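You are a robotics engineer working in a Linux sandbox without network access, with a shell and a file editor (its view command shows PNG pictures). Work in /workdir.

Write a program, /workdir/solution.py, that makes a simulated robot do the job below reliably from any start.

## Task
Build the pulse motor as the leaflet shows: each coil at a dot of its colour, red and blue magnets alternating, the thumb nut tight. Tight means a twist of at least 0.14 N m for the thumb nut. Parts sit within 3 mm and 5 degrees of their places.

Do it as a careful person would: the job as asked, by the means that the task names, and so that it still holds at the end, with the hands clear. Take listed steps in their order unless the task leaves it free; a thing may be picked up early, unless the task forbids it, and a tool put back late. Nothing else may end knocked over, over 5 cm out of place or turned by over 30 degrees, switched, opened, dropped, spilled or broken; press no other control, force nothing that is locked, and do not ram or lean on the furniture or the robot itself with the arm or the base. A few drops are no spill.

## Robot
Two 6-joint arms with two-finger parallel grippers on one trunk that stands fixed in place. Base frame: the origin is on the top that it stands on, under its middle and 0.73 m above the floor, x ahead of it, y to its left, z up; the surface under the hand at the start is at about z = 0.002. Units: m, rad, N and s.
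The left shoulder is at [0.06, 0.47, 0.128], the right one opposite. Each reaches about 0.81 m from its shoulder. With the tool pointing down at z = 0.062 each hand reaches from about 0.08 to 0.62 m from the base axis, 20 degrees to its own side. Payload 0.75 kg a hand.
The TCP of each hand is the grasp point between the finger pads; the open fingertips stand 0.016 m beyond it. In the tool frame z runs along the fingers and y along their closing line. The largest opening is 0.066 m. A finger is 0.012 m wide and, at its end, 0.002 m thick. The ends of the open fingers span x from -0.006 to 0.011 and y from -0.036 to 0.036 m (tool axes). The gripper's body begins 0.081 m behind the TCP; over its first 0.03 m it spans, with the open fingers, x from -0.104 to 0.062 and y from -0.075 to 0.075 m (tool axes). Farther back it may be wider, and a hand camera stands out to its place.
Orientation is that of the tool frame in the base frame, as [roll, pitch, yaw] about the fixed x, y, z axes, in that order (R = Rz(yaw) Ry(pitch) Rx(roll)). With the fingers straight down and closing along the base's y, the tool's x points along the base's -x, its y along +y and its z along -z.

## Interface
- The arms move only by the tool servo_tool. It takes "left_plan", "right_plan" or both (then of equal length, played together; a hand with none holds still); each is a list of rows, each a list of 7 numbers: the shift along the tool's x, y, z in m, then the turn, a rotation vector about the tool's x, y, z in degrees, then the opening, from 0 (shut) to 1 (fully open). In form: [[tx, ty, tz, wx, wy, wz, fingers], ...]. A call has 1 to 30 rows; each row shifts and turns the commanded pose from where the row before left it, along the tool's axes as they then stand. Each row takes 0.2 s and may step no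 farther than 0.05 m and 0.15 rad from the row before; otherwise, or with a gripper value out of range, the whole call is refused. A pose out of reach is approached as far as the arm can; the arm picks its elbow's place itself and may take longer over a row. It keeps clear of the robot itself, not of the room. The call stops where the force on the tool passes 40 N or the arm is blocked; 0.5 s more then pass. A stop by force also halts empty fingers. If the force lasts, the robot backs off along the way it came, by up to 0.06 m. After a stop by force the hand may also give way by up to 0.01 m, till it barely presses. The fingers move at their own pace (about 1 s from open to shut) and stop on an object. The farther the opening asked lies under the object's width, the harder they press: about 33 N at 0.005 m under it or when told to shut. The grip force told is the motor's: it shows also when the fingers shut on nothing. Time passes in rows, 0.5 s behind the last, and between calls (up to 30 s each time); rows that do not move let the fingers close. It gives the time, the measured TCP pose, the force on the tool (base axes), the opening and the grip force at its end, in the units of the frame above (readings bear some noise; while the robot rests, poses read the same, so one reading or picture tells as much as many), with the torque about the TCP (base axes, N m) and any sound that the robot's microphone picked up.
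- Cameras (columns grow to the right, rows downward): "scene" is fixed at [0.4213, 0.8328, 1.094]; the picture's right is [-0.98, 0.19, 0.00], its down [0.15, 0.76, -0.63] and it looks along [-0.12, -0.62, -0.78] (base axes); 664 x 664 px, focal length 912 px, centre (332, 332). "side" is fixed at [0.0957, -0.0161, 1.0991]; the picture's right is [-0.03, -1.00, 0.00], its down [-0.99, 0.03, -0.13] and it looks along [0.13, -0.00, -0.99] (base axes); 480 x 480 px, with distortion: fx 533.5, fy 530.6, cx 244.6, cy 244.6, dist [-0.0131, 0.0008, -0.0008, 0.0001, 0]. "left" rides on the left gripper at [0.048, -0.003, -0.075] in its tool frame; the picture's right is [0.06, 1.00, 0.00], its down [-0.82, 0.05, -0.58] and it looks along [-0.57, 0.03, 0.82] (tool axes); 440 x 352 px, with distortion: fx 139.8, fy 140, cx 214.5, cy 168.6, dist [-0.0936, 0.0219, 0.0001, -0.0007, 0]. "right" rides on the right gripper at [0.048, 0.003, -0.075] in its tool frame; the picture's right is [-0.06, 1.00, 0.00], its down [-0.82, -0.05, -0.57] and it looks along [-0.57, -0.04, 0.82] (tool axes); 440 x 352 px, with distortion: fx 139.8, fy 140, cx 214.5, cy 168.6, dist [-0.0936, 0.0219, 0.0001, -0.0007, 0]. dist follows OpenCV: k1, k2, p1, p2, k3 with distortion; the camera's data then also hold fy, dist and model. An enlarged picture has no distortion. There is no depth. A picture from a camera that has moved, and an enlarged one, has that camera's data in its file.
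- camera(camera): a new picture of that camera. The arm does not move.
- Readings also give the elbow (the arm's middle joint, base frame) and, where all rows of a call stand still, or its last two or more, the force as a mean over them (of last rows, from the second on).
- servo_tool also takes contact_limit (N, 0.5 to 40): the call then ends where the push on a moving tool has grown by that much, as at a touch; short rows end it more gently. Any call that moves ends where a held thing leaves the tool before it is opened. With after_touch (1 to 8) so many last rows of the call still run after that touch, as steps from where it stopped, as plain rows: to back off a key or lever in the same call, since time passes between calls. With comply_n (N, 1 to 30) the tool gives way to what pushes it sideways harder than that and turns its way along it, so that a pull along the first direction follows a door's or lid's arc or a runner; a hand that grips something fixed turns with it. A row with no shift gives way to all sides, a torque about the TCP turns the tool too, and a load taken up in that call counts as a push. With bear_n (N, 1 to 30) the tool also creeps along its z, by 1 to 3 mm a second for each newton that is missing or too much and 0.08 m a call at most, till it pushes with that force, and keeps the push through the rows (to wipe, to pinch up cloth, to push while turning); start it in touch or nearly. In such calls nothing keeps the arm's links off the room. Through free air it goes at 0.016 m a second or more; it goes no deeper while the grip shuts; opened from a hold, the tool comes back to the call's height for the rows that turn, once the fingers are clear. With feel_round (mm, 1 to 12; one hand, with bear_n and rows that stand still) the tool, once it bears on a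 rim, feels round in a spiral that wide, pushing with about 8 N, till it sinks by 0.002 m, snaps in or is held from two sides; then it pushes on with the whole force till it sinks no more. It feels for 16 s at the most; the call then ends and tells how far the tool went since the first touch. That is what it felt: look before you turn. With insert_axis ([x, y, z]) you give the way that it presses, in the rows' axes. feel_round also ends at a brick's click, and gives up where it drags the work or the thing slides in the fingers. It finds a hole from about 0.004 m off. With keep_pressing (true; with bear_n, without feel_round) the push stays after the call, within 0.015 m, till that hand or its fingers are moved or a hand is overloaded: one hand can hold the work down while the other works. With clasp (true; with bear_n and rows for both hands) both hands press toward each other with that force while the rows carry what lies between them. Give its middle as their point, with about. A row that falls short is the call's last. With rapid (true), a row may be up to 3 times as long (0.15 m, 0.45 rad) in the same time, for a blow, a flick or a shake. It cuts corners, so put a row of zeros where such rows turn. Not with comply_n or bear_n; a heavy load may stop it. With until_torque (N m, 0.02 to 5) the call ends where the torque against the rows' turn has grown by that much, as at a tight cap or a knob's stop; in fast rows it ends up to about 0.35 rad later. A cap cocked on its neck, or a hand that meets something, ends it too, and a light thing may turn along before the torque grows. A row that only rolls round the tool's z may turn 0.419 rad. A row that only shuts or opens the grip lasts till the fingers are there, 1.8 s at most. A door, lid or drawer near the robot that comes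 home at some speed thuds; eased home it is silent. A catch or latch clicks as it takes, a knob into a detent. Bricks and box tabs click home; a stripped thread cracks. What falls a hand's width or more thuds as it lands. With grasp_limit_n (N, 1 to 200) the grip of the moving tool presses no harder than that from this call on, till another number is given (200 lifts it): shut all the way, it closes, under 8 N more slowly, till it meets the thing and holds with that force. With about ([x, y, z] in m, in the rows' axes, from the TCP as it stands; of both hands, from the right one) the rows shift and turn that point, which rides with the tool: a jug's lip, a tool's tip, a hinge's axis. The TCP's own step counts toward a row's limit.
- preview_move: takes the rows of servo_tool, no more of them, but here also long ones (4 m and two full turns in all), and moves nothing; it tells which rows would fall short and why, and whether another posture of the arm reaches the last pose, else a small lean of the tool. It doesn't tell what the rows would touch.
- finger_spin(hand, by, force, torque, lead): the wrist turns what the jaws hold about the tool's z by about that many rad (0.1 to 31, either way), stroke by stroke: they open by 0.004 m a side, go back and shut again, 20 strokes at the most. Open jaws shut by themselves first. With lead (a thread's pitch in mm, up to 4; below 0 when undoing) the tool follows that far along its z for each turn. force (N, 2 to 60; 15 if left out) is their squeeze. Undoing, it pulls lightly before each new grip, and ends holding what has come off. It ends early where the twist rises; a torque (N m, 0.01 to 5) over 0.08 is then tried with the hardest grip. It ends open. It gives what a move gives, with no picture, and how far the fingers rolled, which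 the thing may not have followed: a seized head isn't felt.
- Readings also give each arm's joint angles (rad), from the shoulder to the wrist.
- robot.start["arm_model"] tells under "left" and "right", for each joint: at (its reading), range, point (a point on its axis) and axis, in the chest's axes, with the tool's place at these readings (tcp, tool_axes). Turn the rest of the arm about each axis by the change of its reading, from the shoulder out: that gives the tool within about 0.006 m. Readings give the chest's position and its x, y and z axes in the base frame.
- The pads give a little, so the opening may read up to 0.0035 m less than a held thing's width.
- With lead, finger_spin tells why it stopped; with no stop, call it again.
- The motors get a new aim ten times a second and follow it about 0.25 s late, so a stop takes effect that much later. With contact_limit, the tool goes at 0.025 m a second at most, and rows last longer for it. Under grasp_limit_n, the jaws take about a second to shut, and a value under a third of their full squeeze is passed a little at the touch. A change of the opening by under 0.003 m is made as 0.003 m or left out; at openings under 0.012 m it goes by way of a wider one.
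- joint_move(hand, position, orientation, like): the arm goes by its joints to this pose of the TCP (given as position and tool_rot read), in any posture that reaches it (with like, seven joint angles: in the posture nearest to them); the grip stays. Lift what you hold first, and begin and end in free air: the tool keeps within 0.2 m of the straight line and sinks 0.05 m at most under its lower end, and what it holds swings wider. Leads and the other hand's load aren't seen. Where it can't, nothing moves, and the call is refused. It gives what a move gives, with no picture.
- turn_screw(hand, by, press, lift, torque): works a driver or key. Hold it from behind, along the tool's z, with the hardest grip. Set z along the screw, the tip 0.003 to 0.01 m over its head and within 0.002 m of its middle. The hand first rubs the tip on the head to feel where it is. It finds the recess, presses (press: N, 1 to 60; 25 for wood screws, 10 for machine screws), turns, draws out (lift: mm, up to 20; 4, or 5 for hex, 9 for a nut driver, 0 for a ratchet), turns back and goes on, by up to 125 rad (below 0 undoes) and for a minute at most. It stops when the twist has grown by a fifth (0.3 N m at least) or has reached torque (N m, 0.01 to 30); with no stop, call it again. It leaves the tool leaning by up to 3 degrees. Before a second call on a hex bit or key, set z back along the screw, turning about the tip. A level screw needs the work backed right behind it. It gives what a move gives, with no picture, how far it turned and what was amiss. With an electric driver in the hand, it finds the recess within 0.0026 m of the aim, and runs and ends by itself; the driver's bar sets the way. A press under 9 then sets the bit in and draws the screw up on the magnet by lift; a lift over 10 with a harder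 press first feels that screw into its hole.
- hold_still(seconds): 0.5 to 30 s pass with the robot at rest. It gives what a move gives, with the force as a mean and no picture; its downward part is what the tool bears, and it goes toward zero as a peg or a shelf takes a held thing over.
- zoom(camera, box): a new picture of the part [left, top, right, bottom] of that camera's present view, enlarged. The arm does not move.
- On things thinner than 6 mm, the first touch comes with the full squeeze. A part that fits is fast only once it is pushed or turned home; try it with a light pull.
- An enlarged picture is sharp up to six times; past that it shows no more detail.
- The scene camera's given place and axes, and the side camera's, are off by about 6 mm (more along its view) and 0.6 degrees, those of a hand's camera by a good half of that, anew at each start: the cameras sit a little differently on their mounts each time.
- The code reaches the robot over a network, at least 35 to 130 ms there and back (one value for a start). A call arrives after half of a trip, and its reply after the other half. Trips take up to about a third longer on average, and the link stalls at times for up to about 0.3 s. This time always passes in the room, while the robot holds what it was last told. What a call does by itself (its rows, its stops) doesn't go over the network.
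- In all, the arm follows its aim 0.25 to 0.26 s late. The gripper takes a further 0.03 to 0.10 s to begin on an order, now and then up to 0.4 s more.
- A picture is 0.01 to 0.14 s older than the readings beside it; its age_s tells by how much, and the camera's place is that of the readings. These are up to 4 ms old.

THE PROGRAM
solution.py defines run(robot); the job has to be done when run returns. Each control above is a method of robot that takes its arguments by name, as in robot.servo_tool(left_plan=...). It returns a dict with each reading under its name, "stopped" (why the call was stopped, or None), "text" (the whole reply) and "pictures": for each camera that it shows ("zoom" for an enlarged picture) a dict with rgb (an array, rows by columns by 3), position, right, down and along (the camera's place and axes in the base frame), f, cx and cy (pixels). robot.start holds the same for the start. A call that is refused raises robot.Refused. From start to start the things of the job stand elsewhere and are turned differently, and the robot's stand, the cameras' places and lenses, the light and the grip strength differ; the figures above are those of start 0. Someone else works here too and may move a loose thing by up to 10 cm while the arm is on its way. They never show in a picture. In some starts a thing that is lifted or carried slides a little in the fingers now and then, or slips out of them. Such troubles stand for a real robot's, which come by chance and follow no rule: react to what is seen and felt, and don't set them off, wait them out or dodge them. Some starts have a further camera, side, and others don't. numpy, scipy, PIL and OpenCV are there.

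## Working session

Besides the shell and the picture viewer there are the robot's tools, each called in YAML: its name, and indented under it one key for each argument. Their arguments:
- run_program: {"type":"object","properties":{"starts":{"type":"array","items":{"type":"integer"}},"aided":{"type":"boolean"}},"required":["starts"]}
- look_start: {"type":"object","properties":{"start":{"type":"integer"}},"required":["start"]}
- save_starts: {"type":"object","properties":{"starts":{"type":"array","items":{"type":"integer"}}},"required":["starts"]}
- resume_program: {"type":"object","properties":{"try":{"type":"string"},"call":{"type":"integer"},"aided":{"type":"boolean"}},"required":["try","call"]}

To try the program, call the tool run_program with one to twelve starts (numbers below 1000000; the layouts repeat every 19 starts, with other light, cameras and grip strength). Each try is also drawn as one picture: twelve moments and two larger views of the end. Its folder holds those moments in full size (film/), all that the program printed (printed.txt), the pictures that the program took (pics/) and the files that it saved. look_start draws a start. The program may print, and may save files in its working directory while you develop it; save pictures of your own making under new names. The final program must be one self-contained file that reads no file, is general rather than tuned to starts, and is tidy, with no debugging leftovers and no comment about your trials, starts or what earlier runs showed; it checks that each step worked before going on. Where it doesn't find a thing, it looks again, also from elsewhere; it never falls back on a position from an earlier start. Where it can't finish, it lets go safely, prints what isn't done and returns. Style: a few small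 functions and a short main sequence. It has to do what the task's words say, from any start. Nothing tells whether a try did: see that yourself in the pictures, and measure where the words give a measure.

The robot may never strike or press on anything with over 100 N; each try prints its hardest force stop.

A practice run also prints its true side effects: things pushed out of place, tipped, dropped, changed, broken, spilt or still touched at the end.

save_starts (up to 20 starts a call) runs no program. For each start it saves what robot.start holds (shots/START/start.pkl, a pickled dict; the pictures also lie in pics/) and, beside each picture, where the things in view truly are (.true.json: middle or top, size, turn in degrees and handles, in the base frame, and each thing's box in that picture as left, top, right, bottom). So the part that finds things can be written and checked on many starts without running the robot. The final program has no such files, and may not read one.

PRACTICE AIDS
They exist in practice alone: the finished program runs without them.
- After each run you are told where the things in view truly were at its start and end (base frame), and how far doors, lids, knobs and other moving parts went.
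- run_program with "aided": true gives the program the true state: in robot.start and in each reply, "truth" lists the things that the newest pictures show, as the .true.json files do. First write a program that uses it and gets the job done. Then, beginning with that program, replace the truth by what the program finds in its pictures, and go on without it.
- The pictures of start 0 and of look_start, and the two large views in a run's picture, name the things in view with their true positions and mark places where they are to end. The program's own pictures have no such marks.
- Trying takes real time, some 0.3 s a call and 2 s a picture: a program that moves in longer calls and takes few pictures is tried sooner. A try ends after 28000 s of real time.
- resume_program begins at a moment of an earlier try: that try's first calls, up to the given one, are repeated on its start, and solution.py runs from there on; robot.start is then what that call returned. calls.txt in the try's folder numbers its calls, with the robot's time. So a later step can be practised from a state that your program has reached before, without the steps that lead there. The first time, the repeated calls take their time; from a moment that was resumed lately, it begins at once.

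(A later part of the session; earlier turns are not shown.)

View /workdir/v/a.png

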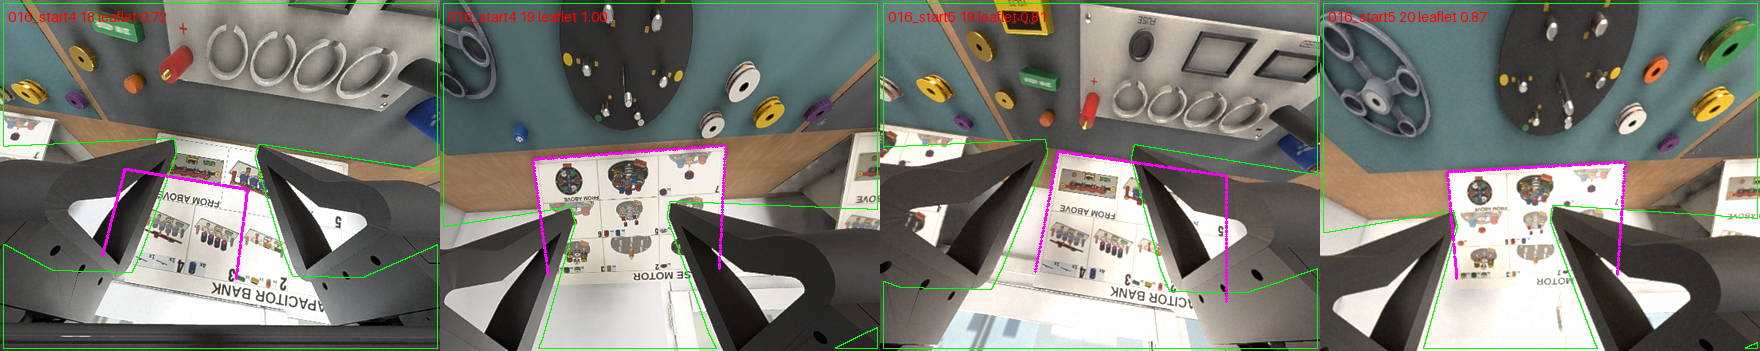

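```bash
cd /workdir && wc -l src/*.py && cat build.sh && cat src/a_geom.py src/b_parts.py
```

```text
   67 src/a_geom.py
  157 src/b_parts.py
  171 src/c_vision.py
  195 src/d_arm.py
   82 src/e_bench.py
  212 src/f_find.py
  287 src/g_hands.py
   93 src/h_main.py
 1264 total
#!/bin/bash
# build.sh dev [extra.py] | final
cd /workdir
if [ "$1" = final ]; then cat src/*.py | grep -v '#D$' > solution.py; else cat src/*.py hooks.py $2 > solution.py; fi
python3 -c "import solution"
"""Builds the pulse motor. Lengths are in mm, angles in rad, poses are 4 x 4 matrices."""
from contextlib import suppress
from dataclasses import dataclass, field, replace
from itertools import cycle

import cv2
import numpy as np
from numpy.linalg import inv, norm
from scipy.optimize import least_squares
from scipy.spatial.transform import Rotation


class Trouble(Exception):
    """A step did not work out."""


# ---------------------------------------------------------------- poses

def pose(shift=(0, 0, 0), turn=(0, 0, 0)):
    T = np.eye(4)
    T[:3, :3], T[:3, 3] = cv2.Rodrigues(np.array(turn, float))[0], shift
    return T


def twist(T):
    """The shift and the rotation vector of a pose."""
    return np.r_[T[:3, 3], Rotation.from_matrix(T[:3, :3]).as_rotvec()]


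def up(height):
    return pose((0, 0, height))


def about_y(angle):
    return pose(turn=(0, angle, 0))


def about_z(angle):
    return pose(turn=(0, 0, angle))


def apply(T, points):
    return np.asarray(points, float) @ T[:3, :3].T + T[:3, 3]


def tilt(T):
    return np.arccos(np.clip(T[2, 2], -1, 1))


def level(T):
    """The upright pose at the same place and with the same heading."""
    return pose(T[:3, 3], (0, 0, np.arctan2(T[1, 0] - T[0, 1], T[0, 0] + T[1, 1])))


def steadied(T, slope):
    """A measured pose, taken as upright if it slopes less than that."""
    return level(T) if tilt(T) < slope else T


def circle(count):
    angles = np.arange(count) * 2 * np.pi / count
    return np.c_[np.cos(angles), np.sin(angles)]


def around(T, radius, foot, top):
    """Points on a cylinder about a pose's z."""
    return apply(T, [(x, y, z) for x, y in radius * circle(16) for z in (foot, top)])


# ---------------------------------------------------------------- the kit

COLOURS = {  # lowest and highest hue, saturation and brightness
    "red": ((-20, 0.22, 0.2), (16, 1, 1)), "orange": ((10, 0.3, 0.35), (42, 1, 1)),
    "brass": ((20, 0.2, 0.2), (64, 1, 1)), "yellow": ((39, 0.22, 0.4), (70, 1, 1)),
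    "green": ((95, 0.2, 0.2), (158, 1, 1)), "blue": ((204, 0.25, 0.12), (255, 1, 1)),
    "purple": ((258, 0.13, 0.15), (330, 1, 1)), "white": ((-30, 0, 0.55), (330, 0.24, 1)),
    "grey": ((-30, 0, 0.15), (330, 0.3, 1))}


@dataclass(eq=False)
class Shape:
    """A kind of thing, in a frame of its own at the middle of its foot."""
    name: str
    rings: list                                 # level circular edges: x, y, radius, z
    drums: list                                 # solid upright cylinders: x, y, radius, foot, top
    marks: list                                 # coloured spots: x, y, z, colour
    lines: list = field(default_factory=list)   # straight edges
    repeat: float = 0                           # the turn after which it looks the same; 0 if round
    grip: tuple = None                          # its width between the fingers, and their tips' height

    @property
    def radius(self):
        return max(np.hypot(x, y) + radius for x, y, radius, _, _ in self.drums)

    @property
    def height(self):
        return max(drum[-1] for drum in self.drums)

    @property
    def flip(self):
        return pose((0, 0, self.height), (0, np.pi, 0))

    def distance(self, points):
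        x, y, z = np.moveaxis(points, -1, 0)
        return np.min([np.maximum(np.hypot(x - a, y - b) - radius, np.maximum(foot - z, z - top))
                       for a, b, radius, foot, top in self.drums], axis=0)

    def width(self, held):
        """Its size between the fingers when it has that pose in the tool's frame."""
        return self.height if abs(held[1, 2]) > 0.7 else self.grip[0]

    def resting(self, place, slope=0.0, heading=0.0):
        """Its pose when it rests on a place with its axis sloping that far from the vertical."""
        lift = self.radius * np.sin(slope) + self.height / 2 * np.cos(slope)
        return pose(place) @ up(lift) @ about_z(heading) @ about_y(slope) @ up(-self.height / 2)

    def joined(self, other, place):
        """This shape with another one standing on it."""
        x, y, z = place
        return replace(self, rings=self.rings + [np.add(ring, (x, y, 0, z)) for ring in other.rings],
                       drums=self.drums + [np.add(drum, (x, y, 0, z, z)) for drum in other.drums],
                       marks=self.marks + [(*np.add(mark[:3], place), mark[3]) for mark in other.marks[:8:2]],
                       repeat=2 * np.pi)


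class Board(Shape):
    """The leaflet: its foot edge runs along y, and it leans back along x."""

    def distance(self, points):
        x, y, z = np.moveaxis(points, -1, 0)
        return np.max([0.5 * z - 0.866 * x, abs(y) - 210, z - 265], axis=0) - 10


class Wheel(Shape):
    """The rotor: it is open between its rim, hub, cups and spokes."""

    def distance(self, points):
        across, along = np.moveaxis(np.sort(abs(points[..., :2])), -1, 0)
        out = np.hypot(across, along)
        window = np.min([59 - out, out - 15, np.hypot(across, along - 48) - 13.8, across - 7], axis=0)
        return np.maximum(super().distance(points), window)


def at(centres, *items):
    return [(*centre, *item) for centre in centres for item in items]


def round_part(name, colour, rings, drums, tips):
    radius, _, top = drums[0]
    marks = at(0.75 * radius * circle(8), (top, colour)) + at(radius * circle(12), (0.55 * top, colour))
    return Shape(name, at(AXIS, *rings), at(AXIS, *drums), marks, grip=(2 * radius, tips))


AXIS, PEGS, DOTS, CUPS = [(0, 0)], 48 * circle(6), 71.5 * circle(6), 48 * circle(4)
TERMINALS = [(-15, -86), (0, -86), (15, -86)]
DOT_COLOURS = ["yellow", "green", "white"] * 2
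PLATE, PEG_TOP, SHAFT_TOP, CUP_FLOOR, CUP_TOP = 16, 38, 89, 3, 12

BASE = Shape("base",
             at(AXIS, (77.8, PLATE), (78.9, 14.8), (3, SHAFT_TOP)) + at(DOTS, (5.2, PLATE))
             + at(PEGS, (5.05, 36), (3.4, PEG_TOP)) + at(TERMINALS, (3.7, 22)),
             at(AXIS, (78.9, 2, 14.8), (4.2, PLATE, 86), (3, 86, SHAFT_TOP)) + at(PEGS, (5.05, PLATE, 36))
             + at(TERMINALS, (9.5, 17, 20)),
             [(*dot, PLATE, colour) for dot, colour in zip(DOTS, DOT_COLOURS)]
             + at([(-8, -81), (8, -81)], (20, "orange")), repeat=2 * np.pi)
SHAFT_END = Shape("shaft", at(AXIS, (3, 19)), at(AXIS, (4.2, 0, 16), (3, 16, 19)), [])
ROTOR = Wheel("rotor",
              at(AXIS, (4.4, 28), (11.1, 28), (15, 27.5), (59, 6.8), (64, 6.4)) + at(CUPS, (10.4, 10.9), (13.8, 11.5)),
              at(AXIS, (15, 6.4, 27.5), (64, 0, 6.4)) + at(CUPS, (13.8, 6.4, 10.9)),
              at(13 * circle(8), (28, "grey")), repeat=np.pi / 2, grip=(30, 11))
SPACER = round_part("spacer", "brass", [(4.4, 26), (9, 25.5), (9, 0.5), (4.4, 0)], [(9, 0.5, 25.5)], 9)
COLLAR = round_part("collar", "orange", [(4.4, 10), (11, 9.5), (11, 0.5), (4.4, 0)], [(11, 0.5, 9.5)], 2)
NUT = round_part("thumb nut", "purple", [(4.3, 18), (13.5, 17.5), (13.5, 5.5), (9, 0.5), (4.3, 0)],
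                 [(13.5, 5.5, 17.5), (9, 0.5, 5.5)], 5)
COILS = {colour: round_part(colour + " coil", colour, [(5.4, 22), (17, 22), (17, 19.5), (17, 2.5), (17, 0), (5.4, 0)],
                            [(17, 19.5, 22), (17, 0, 2.5), (16.3, 2.5, 19.5)], 6) for colour in DOT_COLOURS}
MAGNETS = {colour: round_part(colour + " magnet", colour, [(9, 24), (10, 23), (10, 1), (9, 0), (7.5, 0)],
                              [(10, 1, 23), (9, 0, 1)], 12) for colour in ("red", "blue")}
LEAFLET = Board("leaflet", [], [], [(2, y, 4, "white") for y in range(-200, 201, 25)],
                [[(0, y, 0), (0, y + 30, 0)] for y in range(-210, 210, 30)]
                + [[(0.577 * z, y, z), (0.577 * (z + 30), y, z + 30)] for y in (-210, 210) for z in range(0, 240, 30)],
                repeat=2 * np.pi)
STANDS = Shape("robot", [], [(0, 0, 55, 0, 110), (-25, 0, 35, 0, 200), (-60, 0, 40, 0, 500),
                             (60, 470, 105, 0, 25), (60, -470, 105, 0, 25), (60, 470, 65, 0, 160),
                             (60, -470, 65, 0, 160)], [])


@dataclass(eq=False)
class Thing:
    shape: Shape
    pose: np.ndarray

    @property
    def middle(self):
        return apply(self.pose, (0, 0, self.shape.height / 2))

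    @property
    def hull(self):
        return around(self.pose, self.shape.radius, 0, self.shape.height)

    @property
    def low(self):
        return self.hull[:, 2].min()

    def drums_over(self, height):
        """Points round as much of each of its slim drums as lies above a height."""
        hulls = [around(self.pose @ pose((x, y, 0)), *size) for x, y, *size in self.shape.drums if size[0] < 40]
        return [np.maximum(hull, (-np.inf, -np.inf, height)) for hull in hulls if hull[:, 2].max() > height]


@dataclass(eq=False)
class Seat:
    """Where a part belongs on the base or rotor, and how high above that it meets its peg, cup or shaft."""
    shape: Shape
    place: tuple
    mouth: float


SEATS = [Seat(SPACER, (0, 0, PLATE), SHAFT_TOP - PLATE),
         *[Seat(COILS[colour], (*peg, PLATE), PEG_TOP - PLATE) for peg, colour in zip(PEGS, DOT_COLOURS)],
         Seat(ROTOR, (0, 0, PLATE + 26), SHAFT_TOP - PLATE - 26),
         *[Seat(MAGNETS["red"], (*cup, CUP_FLOOR), CUP_TOP - CUP_FLOOR) for cup in CUPS[0::2]],
         *[Seat(MAGNETS["blue"], (*cup, CUP_FLOOR), CUP_TOP - CUP_FLOOR) for cup in CUPS[1::2]],
         Seat(COLLAR, (0, 0, 28), 19), Seat(NUT, (0, 0, 38), 9)]
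```

```bash
cd /workdir && cat src/c_vision.py
```

```text
# ---------------------------------------------------------------- measuring shapes in pictures

USUAL_SPREAD = (5, 5, 5, 0.1, 0.1, 0.1)


class View:
    """An undistorted picture with its camera's pose. Screens are the point sets of things that block it."""

    def __init__(self, picture, camera, screens=()):
        self.camera, self.f, self.tints = camera, picture["f"], {}
        self.centre = np.float32([picture["cx"], picture["cy"]]) - 0.5
        rgb = cv2.GaussianBlur(np.float32(picture["rgb"] / 255), (0, 0), 0.8)
        self.lab, self.hsv = cv2.cvtColor(rgb, cv2.COLOR_RGB2Lab), cv2.cvtColor(rgb, cv2.COLOR_RGB2HSV)
        self.hsv[..., 0] = (self.hsv[..., 0] + 30) % 360 - 30
        self.open = np.pad(np.ones(np.subtract(rgb.shape[:2], 6), np.float32), 3)
        for points in screens:
            cv2.fillConvexPoly(self.open, cv2.convexHull(np.int32(self.pixels(points))), 0)

    def pixels(self, points, shifts=None):
        """Where points show; with shifts, once for each shift of them."""
        local = apply(inv(self.camera), points)
        if shifts is not None:
            local = np.float32(local) + np.float32(shifts @ self.camera[:3, :3])[:, None]
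        return local[..., :2] * (self.f / np.maximum(local[..., 2:], 1)) + self.centre

    def has(self, colour):
        """Per pixel, whether it has that colour."""
        if colour not in self.tints:
            low, high = COLOURS[colour]
            self.tints[colour] = self.open * ((self.hsv >= low) & (self.hsv <= np.add(high, 1e-3))).all(2)
        return self.tints[colour]


def sample(image, uv, border=cv2.BORDER_CONSTANT):
    return cv2.remap(image, np.float32(uv), None, cv2.INTER_LINEAR, borderMode=border) if uv.size else uv[..., 0]


def hidden(points, eye, drums):
    """Which of the points lie behind one of the upright cylinders."""
    result, ray = np.zeros(len(points), bool), eye - points + 1e-9
    for x, y, radius, foot, top in drums:
        ends = np.sort(np.clip((np.array([[foot + 0.1], [top - 0.1]]) - points[:, 2]) / ray[:, 2], 0, 1), axis=0)
        start = points[:, :2] - (x, y)
        nearest = np.clip(-(start * ray[:, :2]).sum(1) / (ray[:, :2] ** 2).sum(1), *ends)
        result |= (ends[1] > ends[0]) & (norm(start + nearest[:, None] * ray[:, :2], axis=1) < radius - 0.1)
    return result


def outline(view, shape, T, step=1.5):
    """The edge points of a shape at pose T that face the camera: in its own frame, as pixels, and their normals."""
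    eye, lines, pieces = apply(inv(T), view.camera[:3, 3]), list(shape.lines), []
    for x, y, radius, z in shape.rings:
        c, s = circle(int(18 * radius ** 0.5 / step)).T
        pieces.append(np.c_[x + radius * c, y + radius * s, z + 0 * c, -s, c, 0 * c])
    for x, y, radius, foot, top in shape.drums:
        distance = np.hypot(eye[0] - x, eye[1] - y)
        for side in (1, -1) if distance > 1.5 * radius and top - foot > 4 else ():
            angle = np.arctan2(eye[1] - y, eye[0] - x) + side * np.arccos(radius / distance)
            lines.append([(x + radius * np.cos(angle), y + radius * np.sin(angle), z) for z in (foot, top)])
    for a, b in np.array(lines, float):
        along = np.linspace(a, b, 2 + int(3 * norm(b - a) ** 0.5 / step))[1:-1]
        pieces.append(np.c_[along, 0 * along + (b - a) / norm(b - a)])
    points, tangents = np.hsplit(np.vstack(pieces), 2)
    seen = ~hidden(points, eye, shape.drums)
    points, tangents = points[seen], tangents[seen]
    uv = view.pixels(apply(T, points))
    ahead = view.pixels(apply(T, points + 0.01 * tangents)) - uv
    return points, uv, ahead[:, ::-1] * (-1, 1) / (norm(ahead, axis=1, keepdims=True) + 1e-12)


def edge_field(lab):
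    """Per pixel, the doubled direction of the colour gradient, of length near 1 on a clear edge."""
    gx, gy = cv2.Sobel(lab, -1, 1, 0) / 8, cv2.Sobel(lab, -1, 0, 1) / 8
    xx, yy, xy = (gx * gx).sum(2), (gy * gy).sum(2), (gx * gy).sum(2)
    return cv2.GaussianBlur(np.dstack([xx - yy, 2 * xy]) / (xx + yy + 9)[..., None], (0, 0), 0.7)


def colour_share(view, shape, T, shifts=np.zeros((1, 3))):
    """For each shift of the shape, the share of its visible marks that show their colour."""
    spots = np.array([mark[:3] for mark in shape.marks], float)
    facing = np.flatnonzero(~hidden(spots, apply(inv(T), view.camera[:3, 3]), shape.drums))
    uv = view.pixels(apply(T, spots), shifts)
    right, seen = np.zeros((2, len(shifts), 1))
    for i in facing:
        right += sample(view.has(shape.marks[i][3]), uv[:, i:i + 1])
        seen += sample(view.open, uv[:, i:i + 1])
    return (right / np.maximum(seen, 3))[:, 0]


def search(view, shape, guesses, span):
    """Shifts the guesses about level; gives the places where colours and edges suit the shape, the best first."""
    step = min(0.5 + span / 40, max(1.5, span / 85))
    scale = np.clip(1.3 * norm(view.camera[:3, 3] - guesses[0][:3, 3]) / (view.f * step), 0.1, 1)
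    edges = edge_field(cv2.resize(view.lab, None, fx=scale, fy=scale, interpolation=cv2.INTER_AREA))
    grid, hits = np.mgrid[-span:span:step, -span:span:step, 0:1].reshape(3, -1).T, []
    for T in guesses:
        share = colour_share(view, shape, T, grid)
        shifts, share = grid[share > min(0.35, span / 100)], share[share > min(0.35, span / 100)]
        if len(shifts):
            points, _, normals = outline(view, shape, T, 2.5)
            uv = view.pixels(apply(T, points), shifts)
            seen, doubled = sample(view.open, uv), np.c_[normals[:, 0] ** 2 - normals[:, 1] ** 2, 2 * normals.prod(1)]
            met = np.einsum("spk,pk,sp->s", sample(edges, (uv + 0.5) * scale - 0.5), np.float32(doubled), seen)
            scores = met / np.maximum(seen.sum(1), 0.6 * len(points)) * (0.5 + 0.5 * share)
            while len(scores) and scores.max() > 0.1:
                best = shifts[scores.argmax()]
                hits.append((scores.max(), pose(best) @ T))
                apart = (norm(shifts - best, axis=1) > 8) & (scores > 0.1)
                shifts, scores = shifts[apart], scores[apart]
    return [T for _, T in sorted(hits, key=lambda hit: -hit[0])]


def nearest_edges(view, uv, normals, reach):
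    """For each pixel, the edge found along its normal and how clear that is, from 0 to 1."""
    steps = np.arange(-reach - 1.5, reach + 1.6, 0.5)
    across, along = uv[:, None] + steps[:, None] * normals[:, None], normals[:, None, ::-1] * (1, -1)
    profile = sum(sample(view.lab, across + side * along, cv2.BORDER_REPLICATE) for side in (-1.5, 0, 1.5))
    slope, steps = norm(profile[:, 2:] - profile[:, :-2], axis=2) / 3, steps[2:-2]
    before, here, after = slope[:, :-2], slope[:, 1:-1], slope[:, 2:]
    peak = (here >= before) & (here > after) & (here > 1)
    best = np.arange(len(uv)), (peak * np.sqrt(here) * np.exp(-(steps / reach) ** 2)).argmax(1)
    before, here, after = before[best], here[best], after[best]
    offset = steps[best[1]] + 0.25 * np.clip((before - after) / (before - 2 * here + after - 1e-6), -1, 1)
    return uv + offset[:, None] * normals, peak[best] * here ** 2 / (here ** 2 + 9)


def refine(view, shape, guess, spread, reaches=(10, 8, 6, 4, 3, 2, 2)):
    """Fits the pose to the edges, within about spread of the guess; also gives the share of edges met."""
    T, prior = guess, np.diag(1 / np.array([*spread[:5], spread[5] if shape.repeat else 1e-4]) ** 2)
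    for reach in reaches:
        points, uv, normals = outline(view, shape, T)
        seen = sample(view.open, uv[None])[0] > 0.9
        if seen.sum() < max(25, 0.2 * len(seen)):
            return T, 0.0
        points, uv, normals = points[seen], uv[seen], normals[seen]
        edges, clear = nearest_edges(view, uv, normals, reach)
        slopes = 1e4 * np.array([((view.pixels(apply(T @ pose(e[:3], e[3:]), points)) - uv) * normals).sum(1)
                                 for e in 1e-4 * np.eye(6)])
        for _ in range(5):
            miss = ((edges - view.pixels(apply(T, points))) * normals).sum(1)
            weighted = slopes * clear / (1 + (miss / (0.35 * reach)) ** 2) ** 2
            change = np.linalg.solve(weighted @ slopes.T + prior, weighted @ miss + prior @ twist(inv(T) @ guess))
            T = T @ pose(change[:3], change[3:])
    return T, np.mean((abs(miss) < 1.2) & (clear > 0.2))


def tipped(shape, T):
    """A pose, and the same tipped a little to all sides about the shape's top."""
    return [T @ pose((0, 0, shape.height), (x, y, 0)) @ up(-shape.height) for x, y in [(0, 0), *0.11 * circle(6)]]


def best_fit(view, shape, guesses, span, spread=USUAL_SPREAD):
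    """The pose near the guesses, the first by choice, that suits the picture best, and the share of edges met."""
    def merit(fit):
        return fit[1] + 0.2 * colour_share(view, shape, fit[0])[0] - 0.02 * norm(twist(inv(guesses[0]) @ fit[0])[3:])

    def best(starts):
        return max([refine(view, shape, start, spread) for start in starts], key=merit)

    if shape.repeat:
        T, quality = best(guesses[:1] + search(view, shape, guesses, span)[:5])
    else:
        starts = search(view, shape, [T for guess in guesses for T in tipped(shape, guess)], span)
        before, (T, quality) = 0, best(guesses[:1] + starts[:10])
        while quality > before + 0.02:
            ray = T[:3, 3] - view.camera[:3, 3]
            before, (T, quality) = quality, best(tipped(shape, T) + [pose(far * ray) @ T for far in (-0.03, 0.03)])
    view.note(shape, guesses[0], T, quality)  #D
    return T, quality
```

```bash
cd /workdir && cat src/d_arm.py src/e_bench.py
```

```text
# ---------------------------------------------------------------- one arm

JOINTS, FINE_JOINTS, FULL_OPENING = [0, 1, 3, 4, 5, 6], [1, 2, 3], 66
PAD = (2.5, 0, 8)
FINGER = np.array([(-81, 28, 6, 42), (-46, 28, 4, 38), (-34, 21, 3, 21), (16, 6, 0, 3)])  # z, half width, y from, to
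PALM = np.vstack([np.mgrid[-35:36:14, -75:76:15, -111:-80:30].reshape(3, -1).T,
                  np.mgrid[-110:-49:20, -22:23:22, -130:-84:45].reshape(3, -1).T,
                  np.mgrid[38:63:8, -12:13:8, -64:-63].reshape(3, -1).T, around(up(0), 45, -240, -160)])


def finger(opening, side):
    """Points all over one finger, in the tool's frame."""
    z = np.arange(16, -81, -8)
    half, inner, outer = (np.interp(z, FINGER[:, 0], column) for column in FINGER.T[1:])
    return np.vstack([np.c_[PAD[0] + x, side * (opening / 2 + y), z]
                      for x in np.linspace(-half, half, 5) for y in np.linspace(inner, outer, 3)])


def hand(opening):
    return np.vstack([PALM, finger(opening, 1), finger(opening, -1)])


class Arm:
    """An arm with its camera. Its poses are the true ones: the joints' zero offsets are allowed for."""

    def __init__(self, robot, side):
        self.robot, self.side, self.sign = robot, side, 1 if side == "left" else -1
        model, self.lens = robot.start["arm_model"][side], robot.start["pictures"][side]
        shoulder, elbow, wrist = 1000 * np.array(model["point"])[[1, 3, 5]]
        self.shoulder = shoulder + 1000 * np.array(robot.start["chest position"])
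        self.lengths = norm([elbow - shoulder, wrist - elbow, 1000 * np.array(model["tcp"]) - wrist], axis=1)
        self.crook = np.arccos((elbow - shoulder)[2] / self.lengths[0]) - model["at"][1]
        self.mirror = np.array([-self.sign, 1, 1, -self.sign, 1, -self.sign])
        self.low, self.high = np.array(model["range"])[JOINTS].T + [[0.1], [-0.1]]
        self.low[[1, 2, 4]] = -0.32, self.crook + 0.35, 0.3
        self.offsets, self.way = np.zeros(6), np.ones(6)
        self.opening, self.aim, self.load = FULL_OPENING, None, None
        self.read(robot.start)
        axes = Rotation.from_matrix(np.transpose([self.lens[key] for key in ("right", "down", "along")]))
        self.mount = inv(self.tool()) @ pose(1000 * np.array(self.lens["position"]), axes.as_rotvec())
        self.drawn_mount = self.mount

    def call(self, control, **arguments):
        try:
            return getattr(self.robot, control)(**arguments)
        except self.robot.Refused as refusal:
            self.aim = None
            raise Trouble(f"{control} was refused: {refusal}") from refusal

    def read(self, reply):
        self.reply = reply
        self.joints = np.array(reply[self.side + "_joint angles"])[JOINTS]
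        self.gap = 1000 * reply[self.side + "_finger_gap"]
        self.push, self.torque = reply[self.side + "_wrist_force"][2], reply[self.side + "_moment"][2]

    def forward(self, joints):
        a, (upper, fore, last) = joints * self.mirror, self.lengths
        return (pose(self.shoulder) @ about_z(a[0]) @ about_y(a[1] + self.crook) @ up(upper)
                @ about_y(a[2] - self.crook) @ up(fore) @ about_z(a[3]) @ about_y(a[4]) @ about_z(a[5]) @ up(last))

    def inverse(self, T):
        """The joint readings at which the tool is at T; beyond reach, those of the stretched arm."""
        upper, fore, last = self.lengths
        x, y, z = T[:3, 3] - last * T[:3, 2] - self.shoulder
        bend = np.arccos(np.clip((x * x + y * y + z * z - upper ** 2 - fore ** 2) / (2 * upper * fore), -1, 0.95))
        lean = np.arctan2(np.hypot(x, y), z) - np.arctan2(fore * np.sin(bend), upper + fore * np.cos(bend))
        W = about_y(-lean - bend) @ about_z(-np.arctan2(y, x)) @ T
        return self.mirror * [np.arctan2(y, x), lean - self.crook, bend + self.crook, np.arctan2(W[1, 2], W[0, 2]),
                              tilt(W), np.arctan2(W[2, 1], -W[2, 0])] - self.offsets

    def tool(self, joints=None):
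        return self.forward((self.joints if joints is None else joints) + self.offsets)

    def leeway(self, T):
        """How far from its limit the tightest joint is with the tool at T."""
        joints = self.inverse(T)
        return min(*(joints - self.low), *(self.high - joints))

    def lag(self, joints):
        """How far friction and weight leave each joint from its aim, by the way it last turned."""
        stretch = norm((self.tool(joints)[:3, 3] - self.shoulder)[:2])
        return np.where(self.way > 0, [-5, 5, 1.5, -4, -3, -9], [5, 0.07 * stretch, 16, 3, 2, 7]) / 1000

    def reset_aim(self):
        """Makes the commanded pose known, by an absolute move to where the arm is."""
        aim = self.forward(self.joints - self.lag(self.joints))
        self.read(self.call("joint_move", hand=self.side, position=(aim[:3, 3] / 1000).tolist(),
                            orientation=Rotation.from_matrix(aim[:3, :3]).as_euler("xyz").tolist(),
                            like=self.reply[self.side + "_joint angles"]))
        self.aim = aim

    def play(self, path):
        """Runs through a list of joint readings, one a row."""
        if self.aim is None:
            self.reset_aim()
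        rows = []
        for before, joints in zip([self.joints] + path, path):
            self.way = np.where(abs(joints - before) > 0.001, np.sign(joints - before), self.way)
            rows += self.rows(self.forward(joints - self.lag(joints)))
        self.send(rows)

    def rows(self, aim):
        """The rows, mostly one, that take the commanded pose on to a new aim."""
        shift, turn = np.split(twist(inv(self.aim) @ aim), 2)
        self.aim, count = aim, 1 + int(max(norm(shift) / 48, norm(turn) / 0.145))
        return [np.r_[apply(pose(turn=-turn * i / count), shift) / 1000 / count, np.degrees(turn) / count,
                      self.opening / FULL_OPENING].tolist() for i in range(count)]

    def send(self, rows, **options):
        """Plays rows; gives False if they ended at a twist that was asked for."""
        for first in range(0, len(rows), 30):
            self.read(self.call("servo_tool", **{self.side + "_plan": rows[first:first + 30]}, **options))
            if self.reply["stopped"] or "out of reach" in self.reply["text"]:
                self.aim = None
                if "torque grew" in self.reply["text"]:
                    return False
                raise Trouble(f"the {self.side} arm stopped: {self.reply['stopped'] or 'out of reach'}")
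        return True

    def line(self, corners, step=35):
        """Joint readings along straight ways from pose to pose, as near as the joints' limits allow."""
        path = [self.joints]
        for goal in corners:
            first, last = path[-1], np.clip(self.inverse(goal), self.low, self.high)
            start, goal = self.tool(first), self.tool(last)
            count = int(0.98 + max(norm(goal[:3, 3] - start[:3, 3]) / step, abs(last - first).max() / 0.13))
            for share in np.linspace(0, 1, count + 1)[1:]:
                between = first + share * (last - first)
                T = self.tool(between)
                T[:3, 3] = start[:3, 3] + share * (goal[:3, 3] - start[:3, 3])
                joints = between + (self.inverse(T) - between + np.pi) % (2 * np.pi) - np.pi
                path.append(np.clip(joints, self.low, self.high))
            path += [last] * (count > 0)
        return path[1:] or path

    def move(self, goal, step=35):
        self.play(self.line([goal], step))

    def nudge(self, point, goal):
        """Shifts a point of the tool to a nearby goal, by the three joints that move most finely."""
        here = apply(self.tool(), point)
        slopes = [apply(self.tool(self.joints + 1e-4 * e), point) - here for e in np.eye(6)[FINE_JOINTS]]
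        change, lag = np.zeros(6), self.lag(self.joints)
        change[FINE_JOINTS] = 1e-4 * np.linalg.solve(np.transpose(slopes), goal - here)
        self.way = np.where(abs(change) > 0.0015, np.sign(change), self.way)
        change = 0.8 * change * (change * self.way > 0) + 0.75 * (lag - self.lag(self.joints))
        self.send(self.rows(self.forward(self.inverse(self.aim) + self.offsets + change)))

    def settle(self, point, goal, within=1.2):
        """Nudges till a point of the tool rests that near the goal; gives how far off it ends."""
        for _ in range(10):
            miss = apply(self.tool(), point) - goal
            height_suits = -1.3 < miss[2] < (1.3 if self.push < 7 else np.inf)
            if norm(miss[:2]) < within and height_suits:
                break
            self.nudge(point, goal + (0, 0, miss[2] * height_suits))
        return norm(apply(self.tool(), point) - goal)

    def wound(self):
        """How far the wrist is turned about the tool's z from its middle."""
        return self.joints[5] * self.mirror[5]

    def roll(self, angle, step=0.4, **options):
        """Turns the wrist alone, then rests; gives False if a twist that was asked for ended it."""
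        count, opening = 1 + int(abs(angle) / step), self.opening / FULL_OPENING
        self.aim = None if self.aim is None else self.aim @ about_z(angle)
        self.way[5] = np.sign(angle * self.mirror[5])
        return self.send([[0, 0, 0, 0, 0, float(np.degrees(angle) / count), opening]] * count
                         + [[0, 0, 0, 0, 0, 0, opening]] * 3, **options)

    def fingers(self, opening):
        self.opening = min(opening, FULL_OPENING)
        self.send([[0, 0, 0, 0, 0, 0, self.opening / FULL_OPENING]])

    def carried(self):
        return Thing(self.load.shape, self.tool() @ self.load.pose)

    def body(self):
        """Points all over the hand and what it holds, in the tool's frame."""
        return np.vstack([hand(self.gap), self.load.hull]) if self.load else hand(self.gap)

    def look(self, points, past=()):
        """An enlarged picture of the points from the hand's camera, past the fingers and what else stands over them."""
        camera, (k1, k2) = self.tool() @ self.mount, self.lens.get("dist", (0, 0))[:2]
        local, size = apply(inv(camera), points), np.array(self.lens["rgb"].shape[1::-1])
        flat = np.clip(local[:, :2] / np.maximum(local[:, 2:], 1), -1.8, 1.8)
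        square = (flat ** 2).sum(1, keepdims=True)
        uv = self.lens["f"] * flat * (1 + k1 * square + k2 * square ** 2) + (self.lens["cx"], self.lens["cy"])
        low = np.clip(uv.min(0), 0, size - 30)
        box = np.r_[low, np.clip(uv.max(0), low + 30, size)].round().astype(int).tolist()
        screens = [apply(self.tool(), dots[dots[:, 2] > -60]) for dots in (finger(self.gap, 1), finger(self.gap, -1))]
        screens += [drum for thing in past for drum in thing.drums_over(np.mean(points, axis=0)[2])]
        return View(self.call("zoom", camera=self.side, box=box)["pictures"]["zoom"], camera, screens)


# ---------------------------------------------------------------- the bench: what stands where, and ways across it

CRUISE = 120
TURNS = np.arange(36) * np.pi / 18


def down(place, heading=0.0, lean=0.0):
    """A tool pose with the fingers down; a lean below 0 points them along the heading."""
    return pose(place) @ about_z(heading) @ about_y(np.pi + lean)


class Bench:
    def __init__(self, robot):
        self.arms = [Arm(robot, side) for side in ("left", "right")]
        self.out = list(self.arms)
        self.fixed, self.loose, self.motor = [Thing(STANDS, pose())], [], []
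        self.to_do, self.done = list(SEATS), []
        self.asides = cycle([(0, 0), (35, 20), (-35, 20), (0, -40)])

    def seat_pose(self, seat):
        return level(self.motor[-1].pose @ pose(seat.place))

    def parts(self, shape):
        return [thing for thing in self.loose if thing.shape is shape]

    def lacks(self, shape):
        return len(self.parts(shape)) < sum(seat.shape is shape for seat in self.to_do)

    def fitted(self, shape):
        return [Thing(shape, host.pose @ pose(seat.place)) for host, seat in self.done if seat.shape is shape]

    def tick_off(self, part):
        """Counts a part that sits on the next seat as a piece of the motor from now on."""
        seat, host = self.to_do.pop(0), self.motor[-1]
        self.loose.remove(part)
        self.done.append((host, seat))
        if part.shape is ROTOR:
            self.motor.append(Thing(ROTOR.joined(SHAFT_END, (0, 0, 28)), part.pose))
        else:
            host.shape = host.shape.joined(part.shape, seat.place)

    def clearance(self, points, skip=None):
        """For each set of points, how near it comes to a thing."""
        return np.min([thing.shape.distance(apply(inv(thing.pose), points)).min(-1)
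                       for thing in self.fixed + self.loose + self.motor if thing is not skip], axis=0)

    def park(self, but=None):
        for arm in [arm for arm in self.out if arm is not but]:
            self.cross(arm, down((340, 430 * arm.sign, 150)))
        self.out = [but] if but else []

    def travel(self, arm, goal):
        self.park(but=arm)
        self.cross(arm, goal)

    def cross(self, arm, goal):
        """Goes up, across and down, drawing in toward the arm's own side where the straight way is not clear."""
        body, home, ways = arm.body(), np.array([270, 230 * arm.sign]), []
        ends = [up(max(0, CRUISE - apply(T, body)[:, 2].min())) @ T for T in (arm.tool(), goal)]
        for share in (0, 0.3, 0.6, 1):
            drawn = [pose((*share * (home - T[:2, 3]), 0)) @ T for T in ends if share]
            path = arm.line([ends[0], *drawn, ends[1], goal])
            points = np.array([apply(arm.tool(joints), body) for joints in path])
            high = points[..., 2].min(1) > CRUISE - 30
            ways.append((min(self.clearance(points[high]), default=np.inf), path))
            if ways[-1][0] > 12:
                break
        arm.play(max(ways, key=lambda way: way[0])[1])

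    def overlook(self, arm, spot, distance, axis=(0, 0, 1)):
        """Brings the hand's camera to where it sees a spot past the fingers, as nearly along the axis as it can."""
        poses = [down(spot, heading, lean) @ pose((distance / 13 - 48, 0, 75 - distance))
                 for lean in (0, -0.25, -0.5, 0.5) for heading in TURNS[::2]]
        room = self.clearance(np.array([apply(T, arm.body()) for T in poses]))
        costs = [np.arccos(0.9999 * abs(T[:3, 2] @ axis)) + 0.1 * abs(arm.inverse(T) - arm.joints)[5]
                 + 5 * max(0, 0.05 - arm.leeway(T)) + max(0, 20 - gap) for T, gap in zip(poses, room)]
        self.travel(arm, poses[np.argmin(costs)])

    def nearest_arm(self, spot):
        return min(self.arms, key=lambda arm: norm(arm.shoulder[:2] - spot[:2]))
```

```bash
cd /workdir && cat src/f_find.py
```

```text
# ---------------------------------------------------------------- finding things

COLUMNS = (550, 400, 240, 80)
TILES = [np.array([x, y, 0]) for i, y in enumerate((-80, -240, -400, 80, 240, 400)) for x in COLUMNS[::(-1) ** i]]


def picture_of(arm, shape, T, margin, past=()):
    ends = 3 + margin * np.sin(tilt(T))
    points = around(T, shape.radius + margin, -ends, min(shape.height, 40) + ends)
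    return arm.look(points, [arm.carried()] if arm.load else past)


def measure(arm, shape, guesses, span, spread=USUAL_SPREAD, least=0.6, past=()):
    """The pose of a shape near one of the guesses, from a close picture; None if it is not there."""
    T, quality = best_fit(picture_of(arm, shape, guesses[0], span + 3, past), shape, guesses, span, spread)
    return T if quality > least else None


def heights(T):
    return [up(z) @ T for z in (0, -4, 4)]


def headings(shape, T):
    return [T @ about_z(angle) for angle in np.arange(0, shape.repeat or 0.01, 0.07)]


def attitudes(shape, place):
    """The poses in which a part that has fallen may rest on a place."""
    slopes = [0.25] if shape is ROTOR else np.pi / 6 * np.arange(1, 7 if shape is NUT else 4)
    counts = [1 + 2 * int(3 + 4.5 * np.sin(slope)) for slope in slopes]
    return [pose(place)] + [shape.resting(place, slope, 2 * np.pi * i / count)
                            for slope, count in zip(slopes, counts) for i in range(count)]


def in_line(view, places, thing):
    """Which of the places show at the same spot of the picture as a thing."""
    ray = thing.middle - view.camera[:3, 3]
    return norm(np.cross(places - view.camera[:3, 3], ray), axis=-1) < 12 * norm(ray)


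def candidates(view, shape, guesses, known):
    """For each of a few spots of the picture that look like the shape, the poses that it may have there."""
    hits = np.reshape(search(view, shape, guesses, 90), (-1, 4, 4))
    middles, left = hits[:, :3] @ (0, 0, shape.height / 2, 1), np.ones(len(hits), bool)
    for thing in known:
        left &= ~in_line(view, middles, thing)
    for _ in range(4):
        if left.any():
            group = left & in_line(view, middles, Thing(shape, hits[left][0]))
            left &= ~group
            T, quality = max([refine(view, shape, hit, (3, 3, 8, *[0.05 + 0.1 * tilt(hit)] * 3), (4, 3, 2, 2))
                              for hit in hits[group][:12]], key=lambda fit: fit[1])
            if quality > 0.55:
                yield [T, *hits[group][:12]]


def spot(bench, arm, view, shape, guesses, least=0.65):
    """The things of a shape in the picture of a tile, besides the known ones, each confirmed by a closer look."""
    found, known = [], bench.loose + bench.fitted(shape)
    for poses in candidates(view, shape, guesses, known):
        close = picture_of(arm, shape, poses[0], 7, bench.motor if shape.grip else ())
        T, quality = best_fit(close, shape, poses, 4)
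        thing = Thing(shape, T if shape.repeat else steadied(T, 0.2))
        is_new = not any(in_line(view, thing.middle, other) for other in [*known, *found])
        if is_new and quality > least and colour_share(close, shape, T)[0] > 0.3:
            found.append(thing)
    return found


def view_tile(bench, tile):
    arm = bench.nearest_arm(tile)
    bench.overlook(arm, tile, 280)
    return arm, arm.look(around(pose(tile), 135, 0, 20))


def tiles_near(place, tiles=TILES):
    return sorted(tiles, key=lambda tile: norm(tile[:2] - place[:2]))


def survey(bench, shapes, tiles, fallen=False):
    """Looks over tile after tile and notes the loose parts there, till none of these shapes is lacking."""
    def floors(place):
        return (1, 18, 44, 70, 88) if fallen and norm(place[:2] - bench.motor[0].pose[:2, 3]) < 110 else (1,)

    for tile in tiles:
        lacking = [shape for shape in dict.fromkeys(shapes) if bench.lacks(shape)]
        if lacking and bench.clearance(around(pose(tile), 90, 0, 0)[:, None]).max() > 0:
            arm, view = view_tile(bench, tile)
            places = [tile + (0, 0, z) for z in floors(tile)]
            for shape in lacking:
                poses = [T for place in places for T in (attitudes(shape, place) if fallen else [pose(place)])]
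                guesses = [guess for T in poses for guess in headings(shape, T)]
                for part in spot(bench, arm, view, shape, guesses, 0.58 if fallen else 0.65):
                    print('  found', part.shape.name, part.middle, 'tilt %.0f' % np.degrees(tilt(part.pose)), 'low %.1f' % part.low, 'room %.1f' % bench.clearance(part.middle[None]))  #D
                    rests = -10 < part.low < max(floors(part.middle)) + 13 and bench.clearance(part.middle[None]) > -8
                    if rests and (not fallen or tell_ends(bench, part)):
                        bench.loose.append(part)


def tell_ends(bench, part):
    """Looks at an end of a part, which is bare metal at the foot of a magnet or the nut; gives whether it is there."""
    arm, shape = bench.nearest_arm(part.middle), part.shape
    bench.overlook(arm, part.middle, 190, part.pose[:3, 2])
    view = picture_of(arm, shape, part.pose, 9, bench.motor)
    ways = sorted([part.pose, part.pose @ shape.flip], key=lambda T: T[:3, 2] @ (view.camera[:3, 3] - part.middle))
    foot_on, top_on = (best_fit(view, shape, heights(T) + [T @ up(-5), T @ up(5)], 6) for T in ways)
    end = view.pixels(around(top_on[0], 6, shape.height, shape.height))[None]
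    bare = sample(view.has(shape.marks[0][3]), end).sum() < 0.35 * sample(view.open, end).sum()
    print('  ends foot %.2f top %.2f colour %.1f of %.1f' % (foot_on[1], top_on[1], sample(view.has(shape.marks[0][3]), end).sum(), sample(view.open, end).sum()))  #D
    T, quality = foot_on if shape in (NUT, *MAGNETS.values()) and (bare or foot_on[1] > top_on[1] + 0.1) else top_on
    part.pose = steadied(T, 0.1)
    print('  ends', part.middle, part.pose[:3, 2])  #D
    return quality > 0.52


def hunt(bench, shape):
    """Looks for parts that have gone astray, on the motor too, outward from the hand and each time from elsewhere."""
    place = bench.out[0].tool()[:3, 3] * (1, 1, 0)
    sight(bench, bench.out[0])
    tiles, aside = [place, bench.motor[0].pose[:3, 3] * (1, 1, 0), *TILES], next(bench.asides)
    survey(bench, [shape], [tile + (*aside, 0) for tile in tiles_near(place, tiles)], fallen=True)


def find_base(bench):
    for tile in tiles_near(np.mean(TILES, axis=0)):
        arm, view = view_tile(bench, tile)
        guesses = [T for z in (0, -10, 10) for T in headings(BASE, pose(tile) @ up(z))]
        for base in spot(bench, arm, view, BASE, guesses):
            return base
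    raise Trouble("the base is nowhere to be seen")


def find_leaflets(bench, y):
    """The leaflet that stands ahead at about that y, as a list of one or none."""
    for x, aside in ((330, -70), (250, -70), (330, 70), (250, 70)):
        arm = bench.nearest_arm((x, y + aside))
        bench.travel(arm, down((x, y + aside, 250), lean=-0.6))
        view = arm.look(np.mgrid[80:301:220, -330:331:660, 0:151:150].reshape(3, -1).T + (x, y, 0))
        guesses = [pose((x + 180, y, 0), (0, 0, angle)) for angle in np.arange(-0.2, 0.2, 0.015)]
        T, quality = best_fit(view, LEAFLET, guesses, 150, (10, 10, 1, 0.003, 0.01, 0.05))
        if quality > 0.5:
            return [Thing(LEAFLET, T)]
    return []


def fit_arms(arms, sightings, guess):
    """Sets the joints' offsets and the cameras' mounts so that all sightings agree on the base's pose."""
    usual = [0.02, 0.01, 0.01, 0.05, 0.05, 0.05, 2.5, 2.5, 2.5, 0.006, 0.006, 0.006]
    scale = np.r_[usual, usual, 20, 20, 1, 0.003, 0.003, 0.1]

    def misses(unknowns):
        *each, base = np.split(unknowns * scale, [12, 24])
        for arm, x in zip(arms, each):
            arm.offsets, arm.mount = x[:6], arm.drawn_mount @ pose(x[6:9], x[9:])
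        to_base = inv(guess @ pose(base[:3], base[3:]))
        errors = [twist(to_base @ arm.tool(joints) @ arm.mount @ seen) for arm, joints, seen in sightings]
        return np.r_[np.ravel(np.divide(errors, [0.3, 0.3, 0.3, 0.003, 0.003, 0.002])), unknowns]

    best = least_squares(misses, 0 * scale, loss="soft_l1", ftol=1e-4).x
    return guess @ pose(*np.split((best * scale)[24:], 2)), np.sqrt(np.mean(misses(best) ** 2))


def calibrate(bench, base):
    """Shows the base to both hand cameras from all sides; gives whether all sightings agree."""
    sightings, guess = [], level(base.pose)
    guess[2, 3] = 2
    for arm in sorted(bench.arms, key=lambda arm: arm not in bench.out):
        x, y, _ = base.pose[:3, 3] - arm.shoulder
        frame = pose((*base.pose[:2, 3], 0)) @ about_z(np.arctan2(y, x))
        for back, heading, lean in ((120, 2.7, 0), (100, 2, 0), (50, 1.1, 0), (10, 0, 0), (80, 0, -0.5),
                                    (50, -1.1, 0), (100, -2.2, 0)):
            bench.travel(arm, frame @ down((-back, 0, 140), heading, lean))
            guesses = [base.pose @ pose((0, 0, z), (0, 0, angle)) for z in (0, -7, 7) for angle in (0, -0.06, 0.06)]
            T = measure(arm, BASE, guesses, 30, (30, 30, 30, 1, 1, 1))
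            if T is not None:
                sightings.append((arm, arm.joints, inv(arm.tool() @ arm.mount) @ T))
                base.pose, misfit = fit_arms(bench.arms, sightings, guess)
        if sum(sighting[0] is arm for sighting in sightings) < 5 or misfit > 2:
            return False
    print('misfit', misfit)  #D
    return True


def get_bearings(bench):
    """Finds the base, learns from it where the hands truly are, then finds the leaflets and the parts."""
    bench.motor = [find_base(bench)]
    if not calibrate(bench, bench.motor[0]):
        raise Trouble("the views of the base do not agree")
    bench.fixed[1:] = find_leaflets(bench, 600) + find_leaflets(bench, 0)
    if not any(abs(leaflet.pose[1, 3]) < 300 for leaflet in bench.fixed[1:]):
        raise Trouble("the leaflet is nowhere to be seen")
    survey(bench, [seat.shape for seat in SEATS], TILES)
    for t in bench.fixed[1:] + bench.motor: print('FOUND', t.shape.name, t.pose[:3, 3], np.degrees(twist(t.pose)[3:]).round())  #D
    return True


def sight(bench, arm):
    """Measures where the motor stands now: its rotor, or its base while it has none."""
    host = bench.motor[-1]
    for distance, span, aside in [(235, 8, (0, 0))] + [(320, 110, aside) for aside in [(0, 0), *90 * circle(4)]]:
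        guess = pose((*aside, 0)) @ level(host.pose)
        bench.overlook(arm, guess[:3, 3], distance - guess[2, 3])
        T = measure(arm, host.shape, headings(host.shape, guess), span, least=0.45)
        if T is not None:
            for thing in bench.motor[:-1]:
                thing.pose[:2, 3] = T[:2, 3]
            print('  host', twist(inv(host.pose) @ T) * [1, 1, 1, 57, 57, 57], T[:3, 3])  #D
            host.pose = T
            return sight(bench, arm) if span > 10 else None
    raise Trouble(f"the {host.shape.name} is nowhere to be seen")
```

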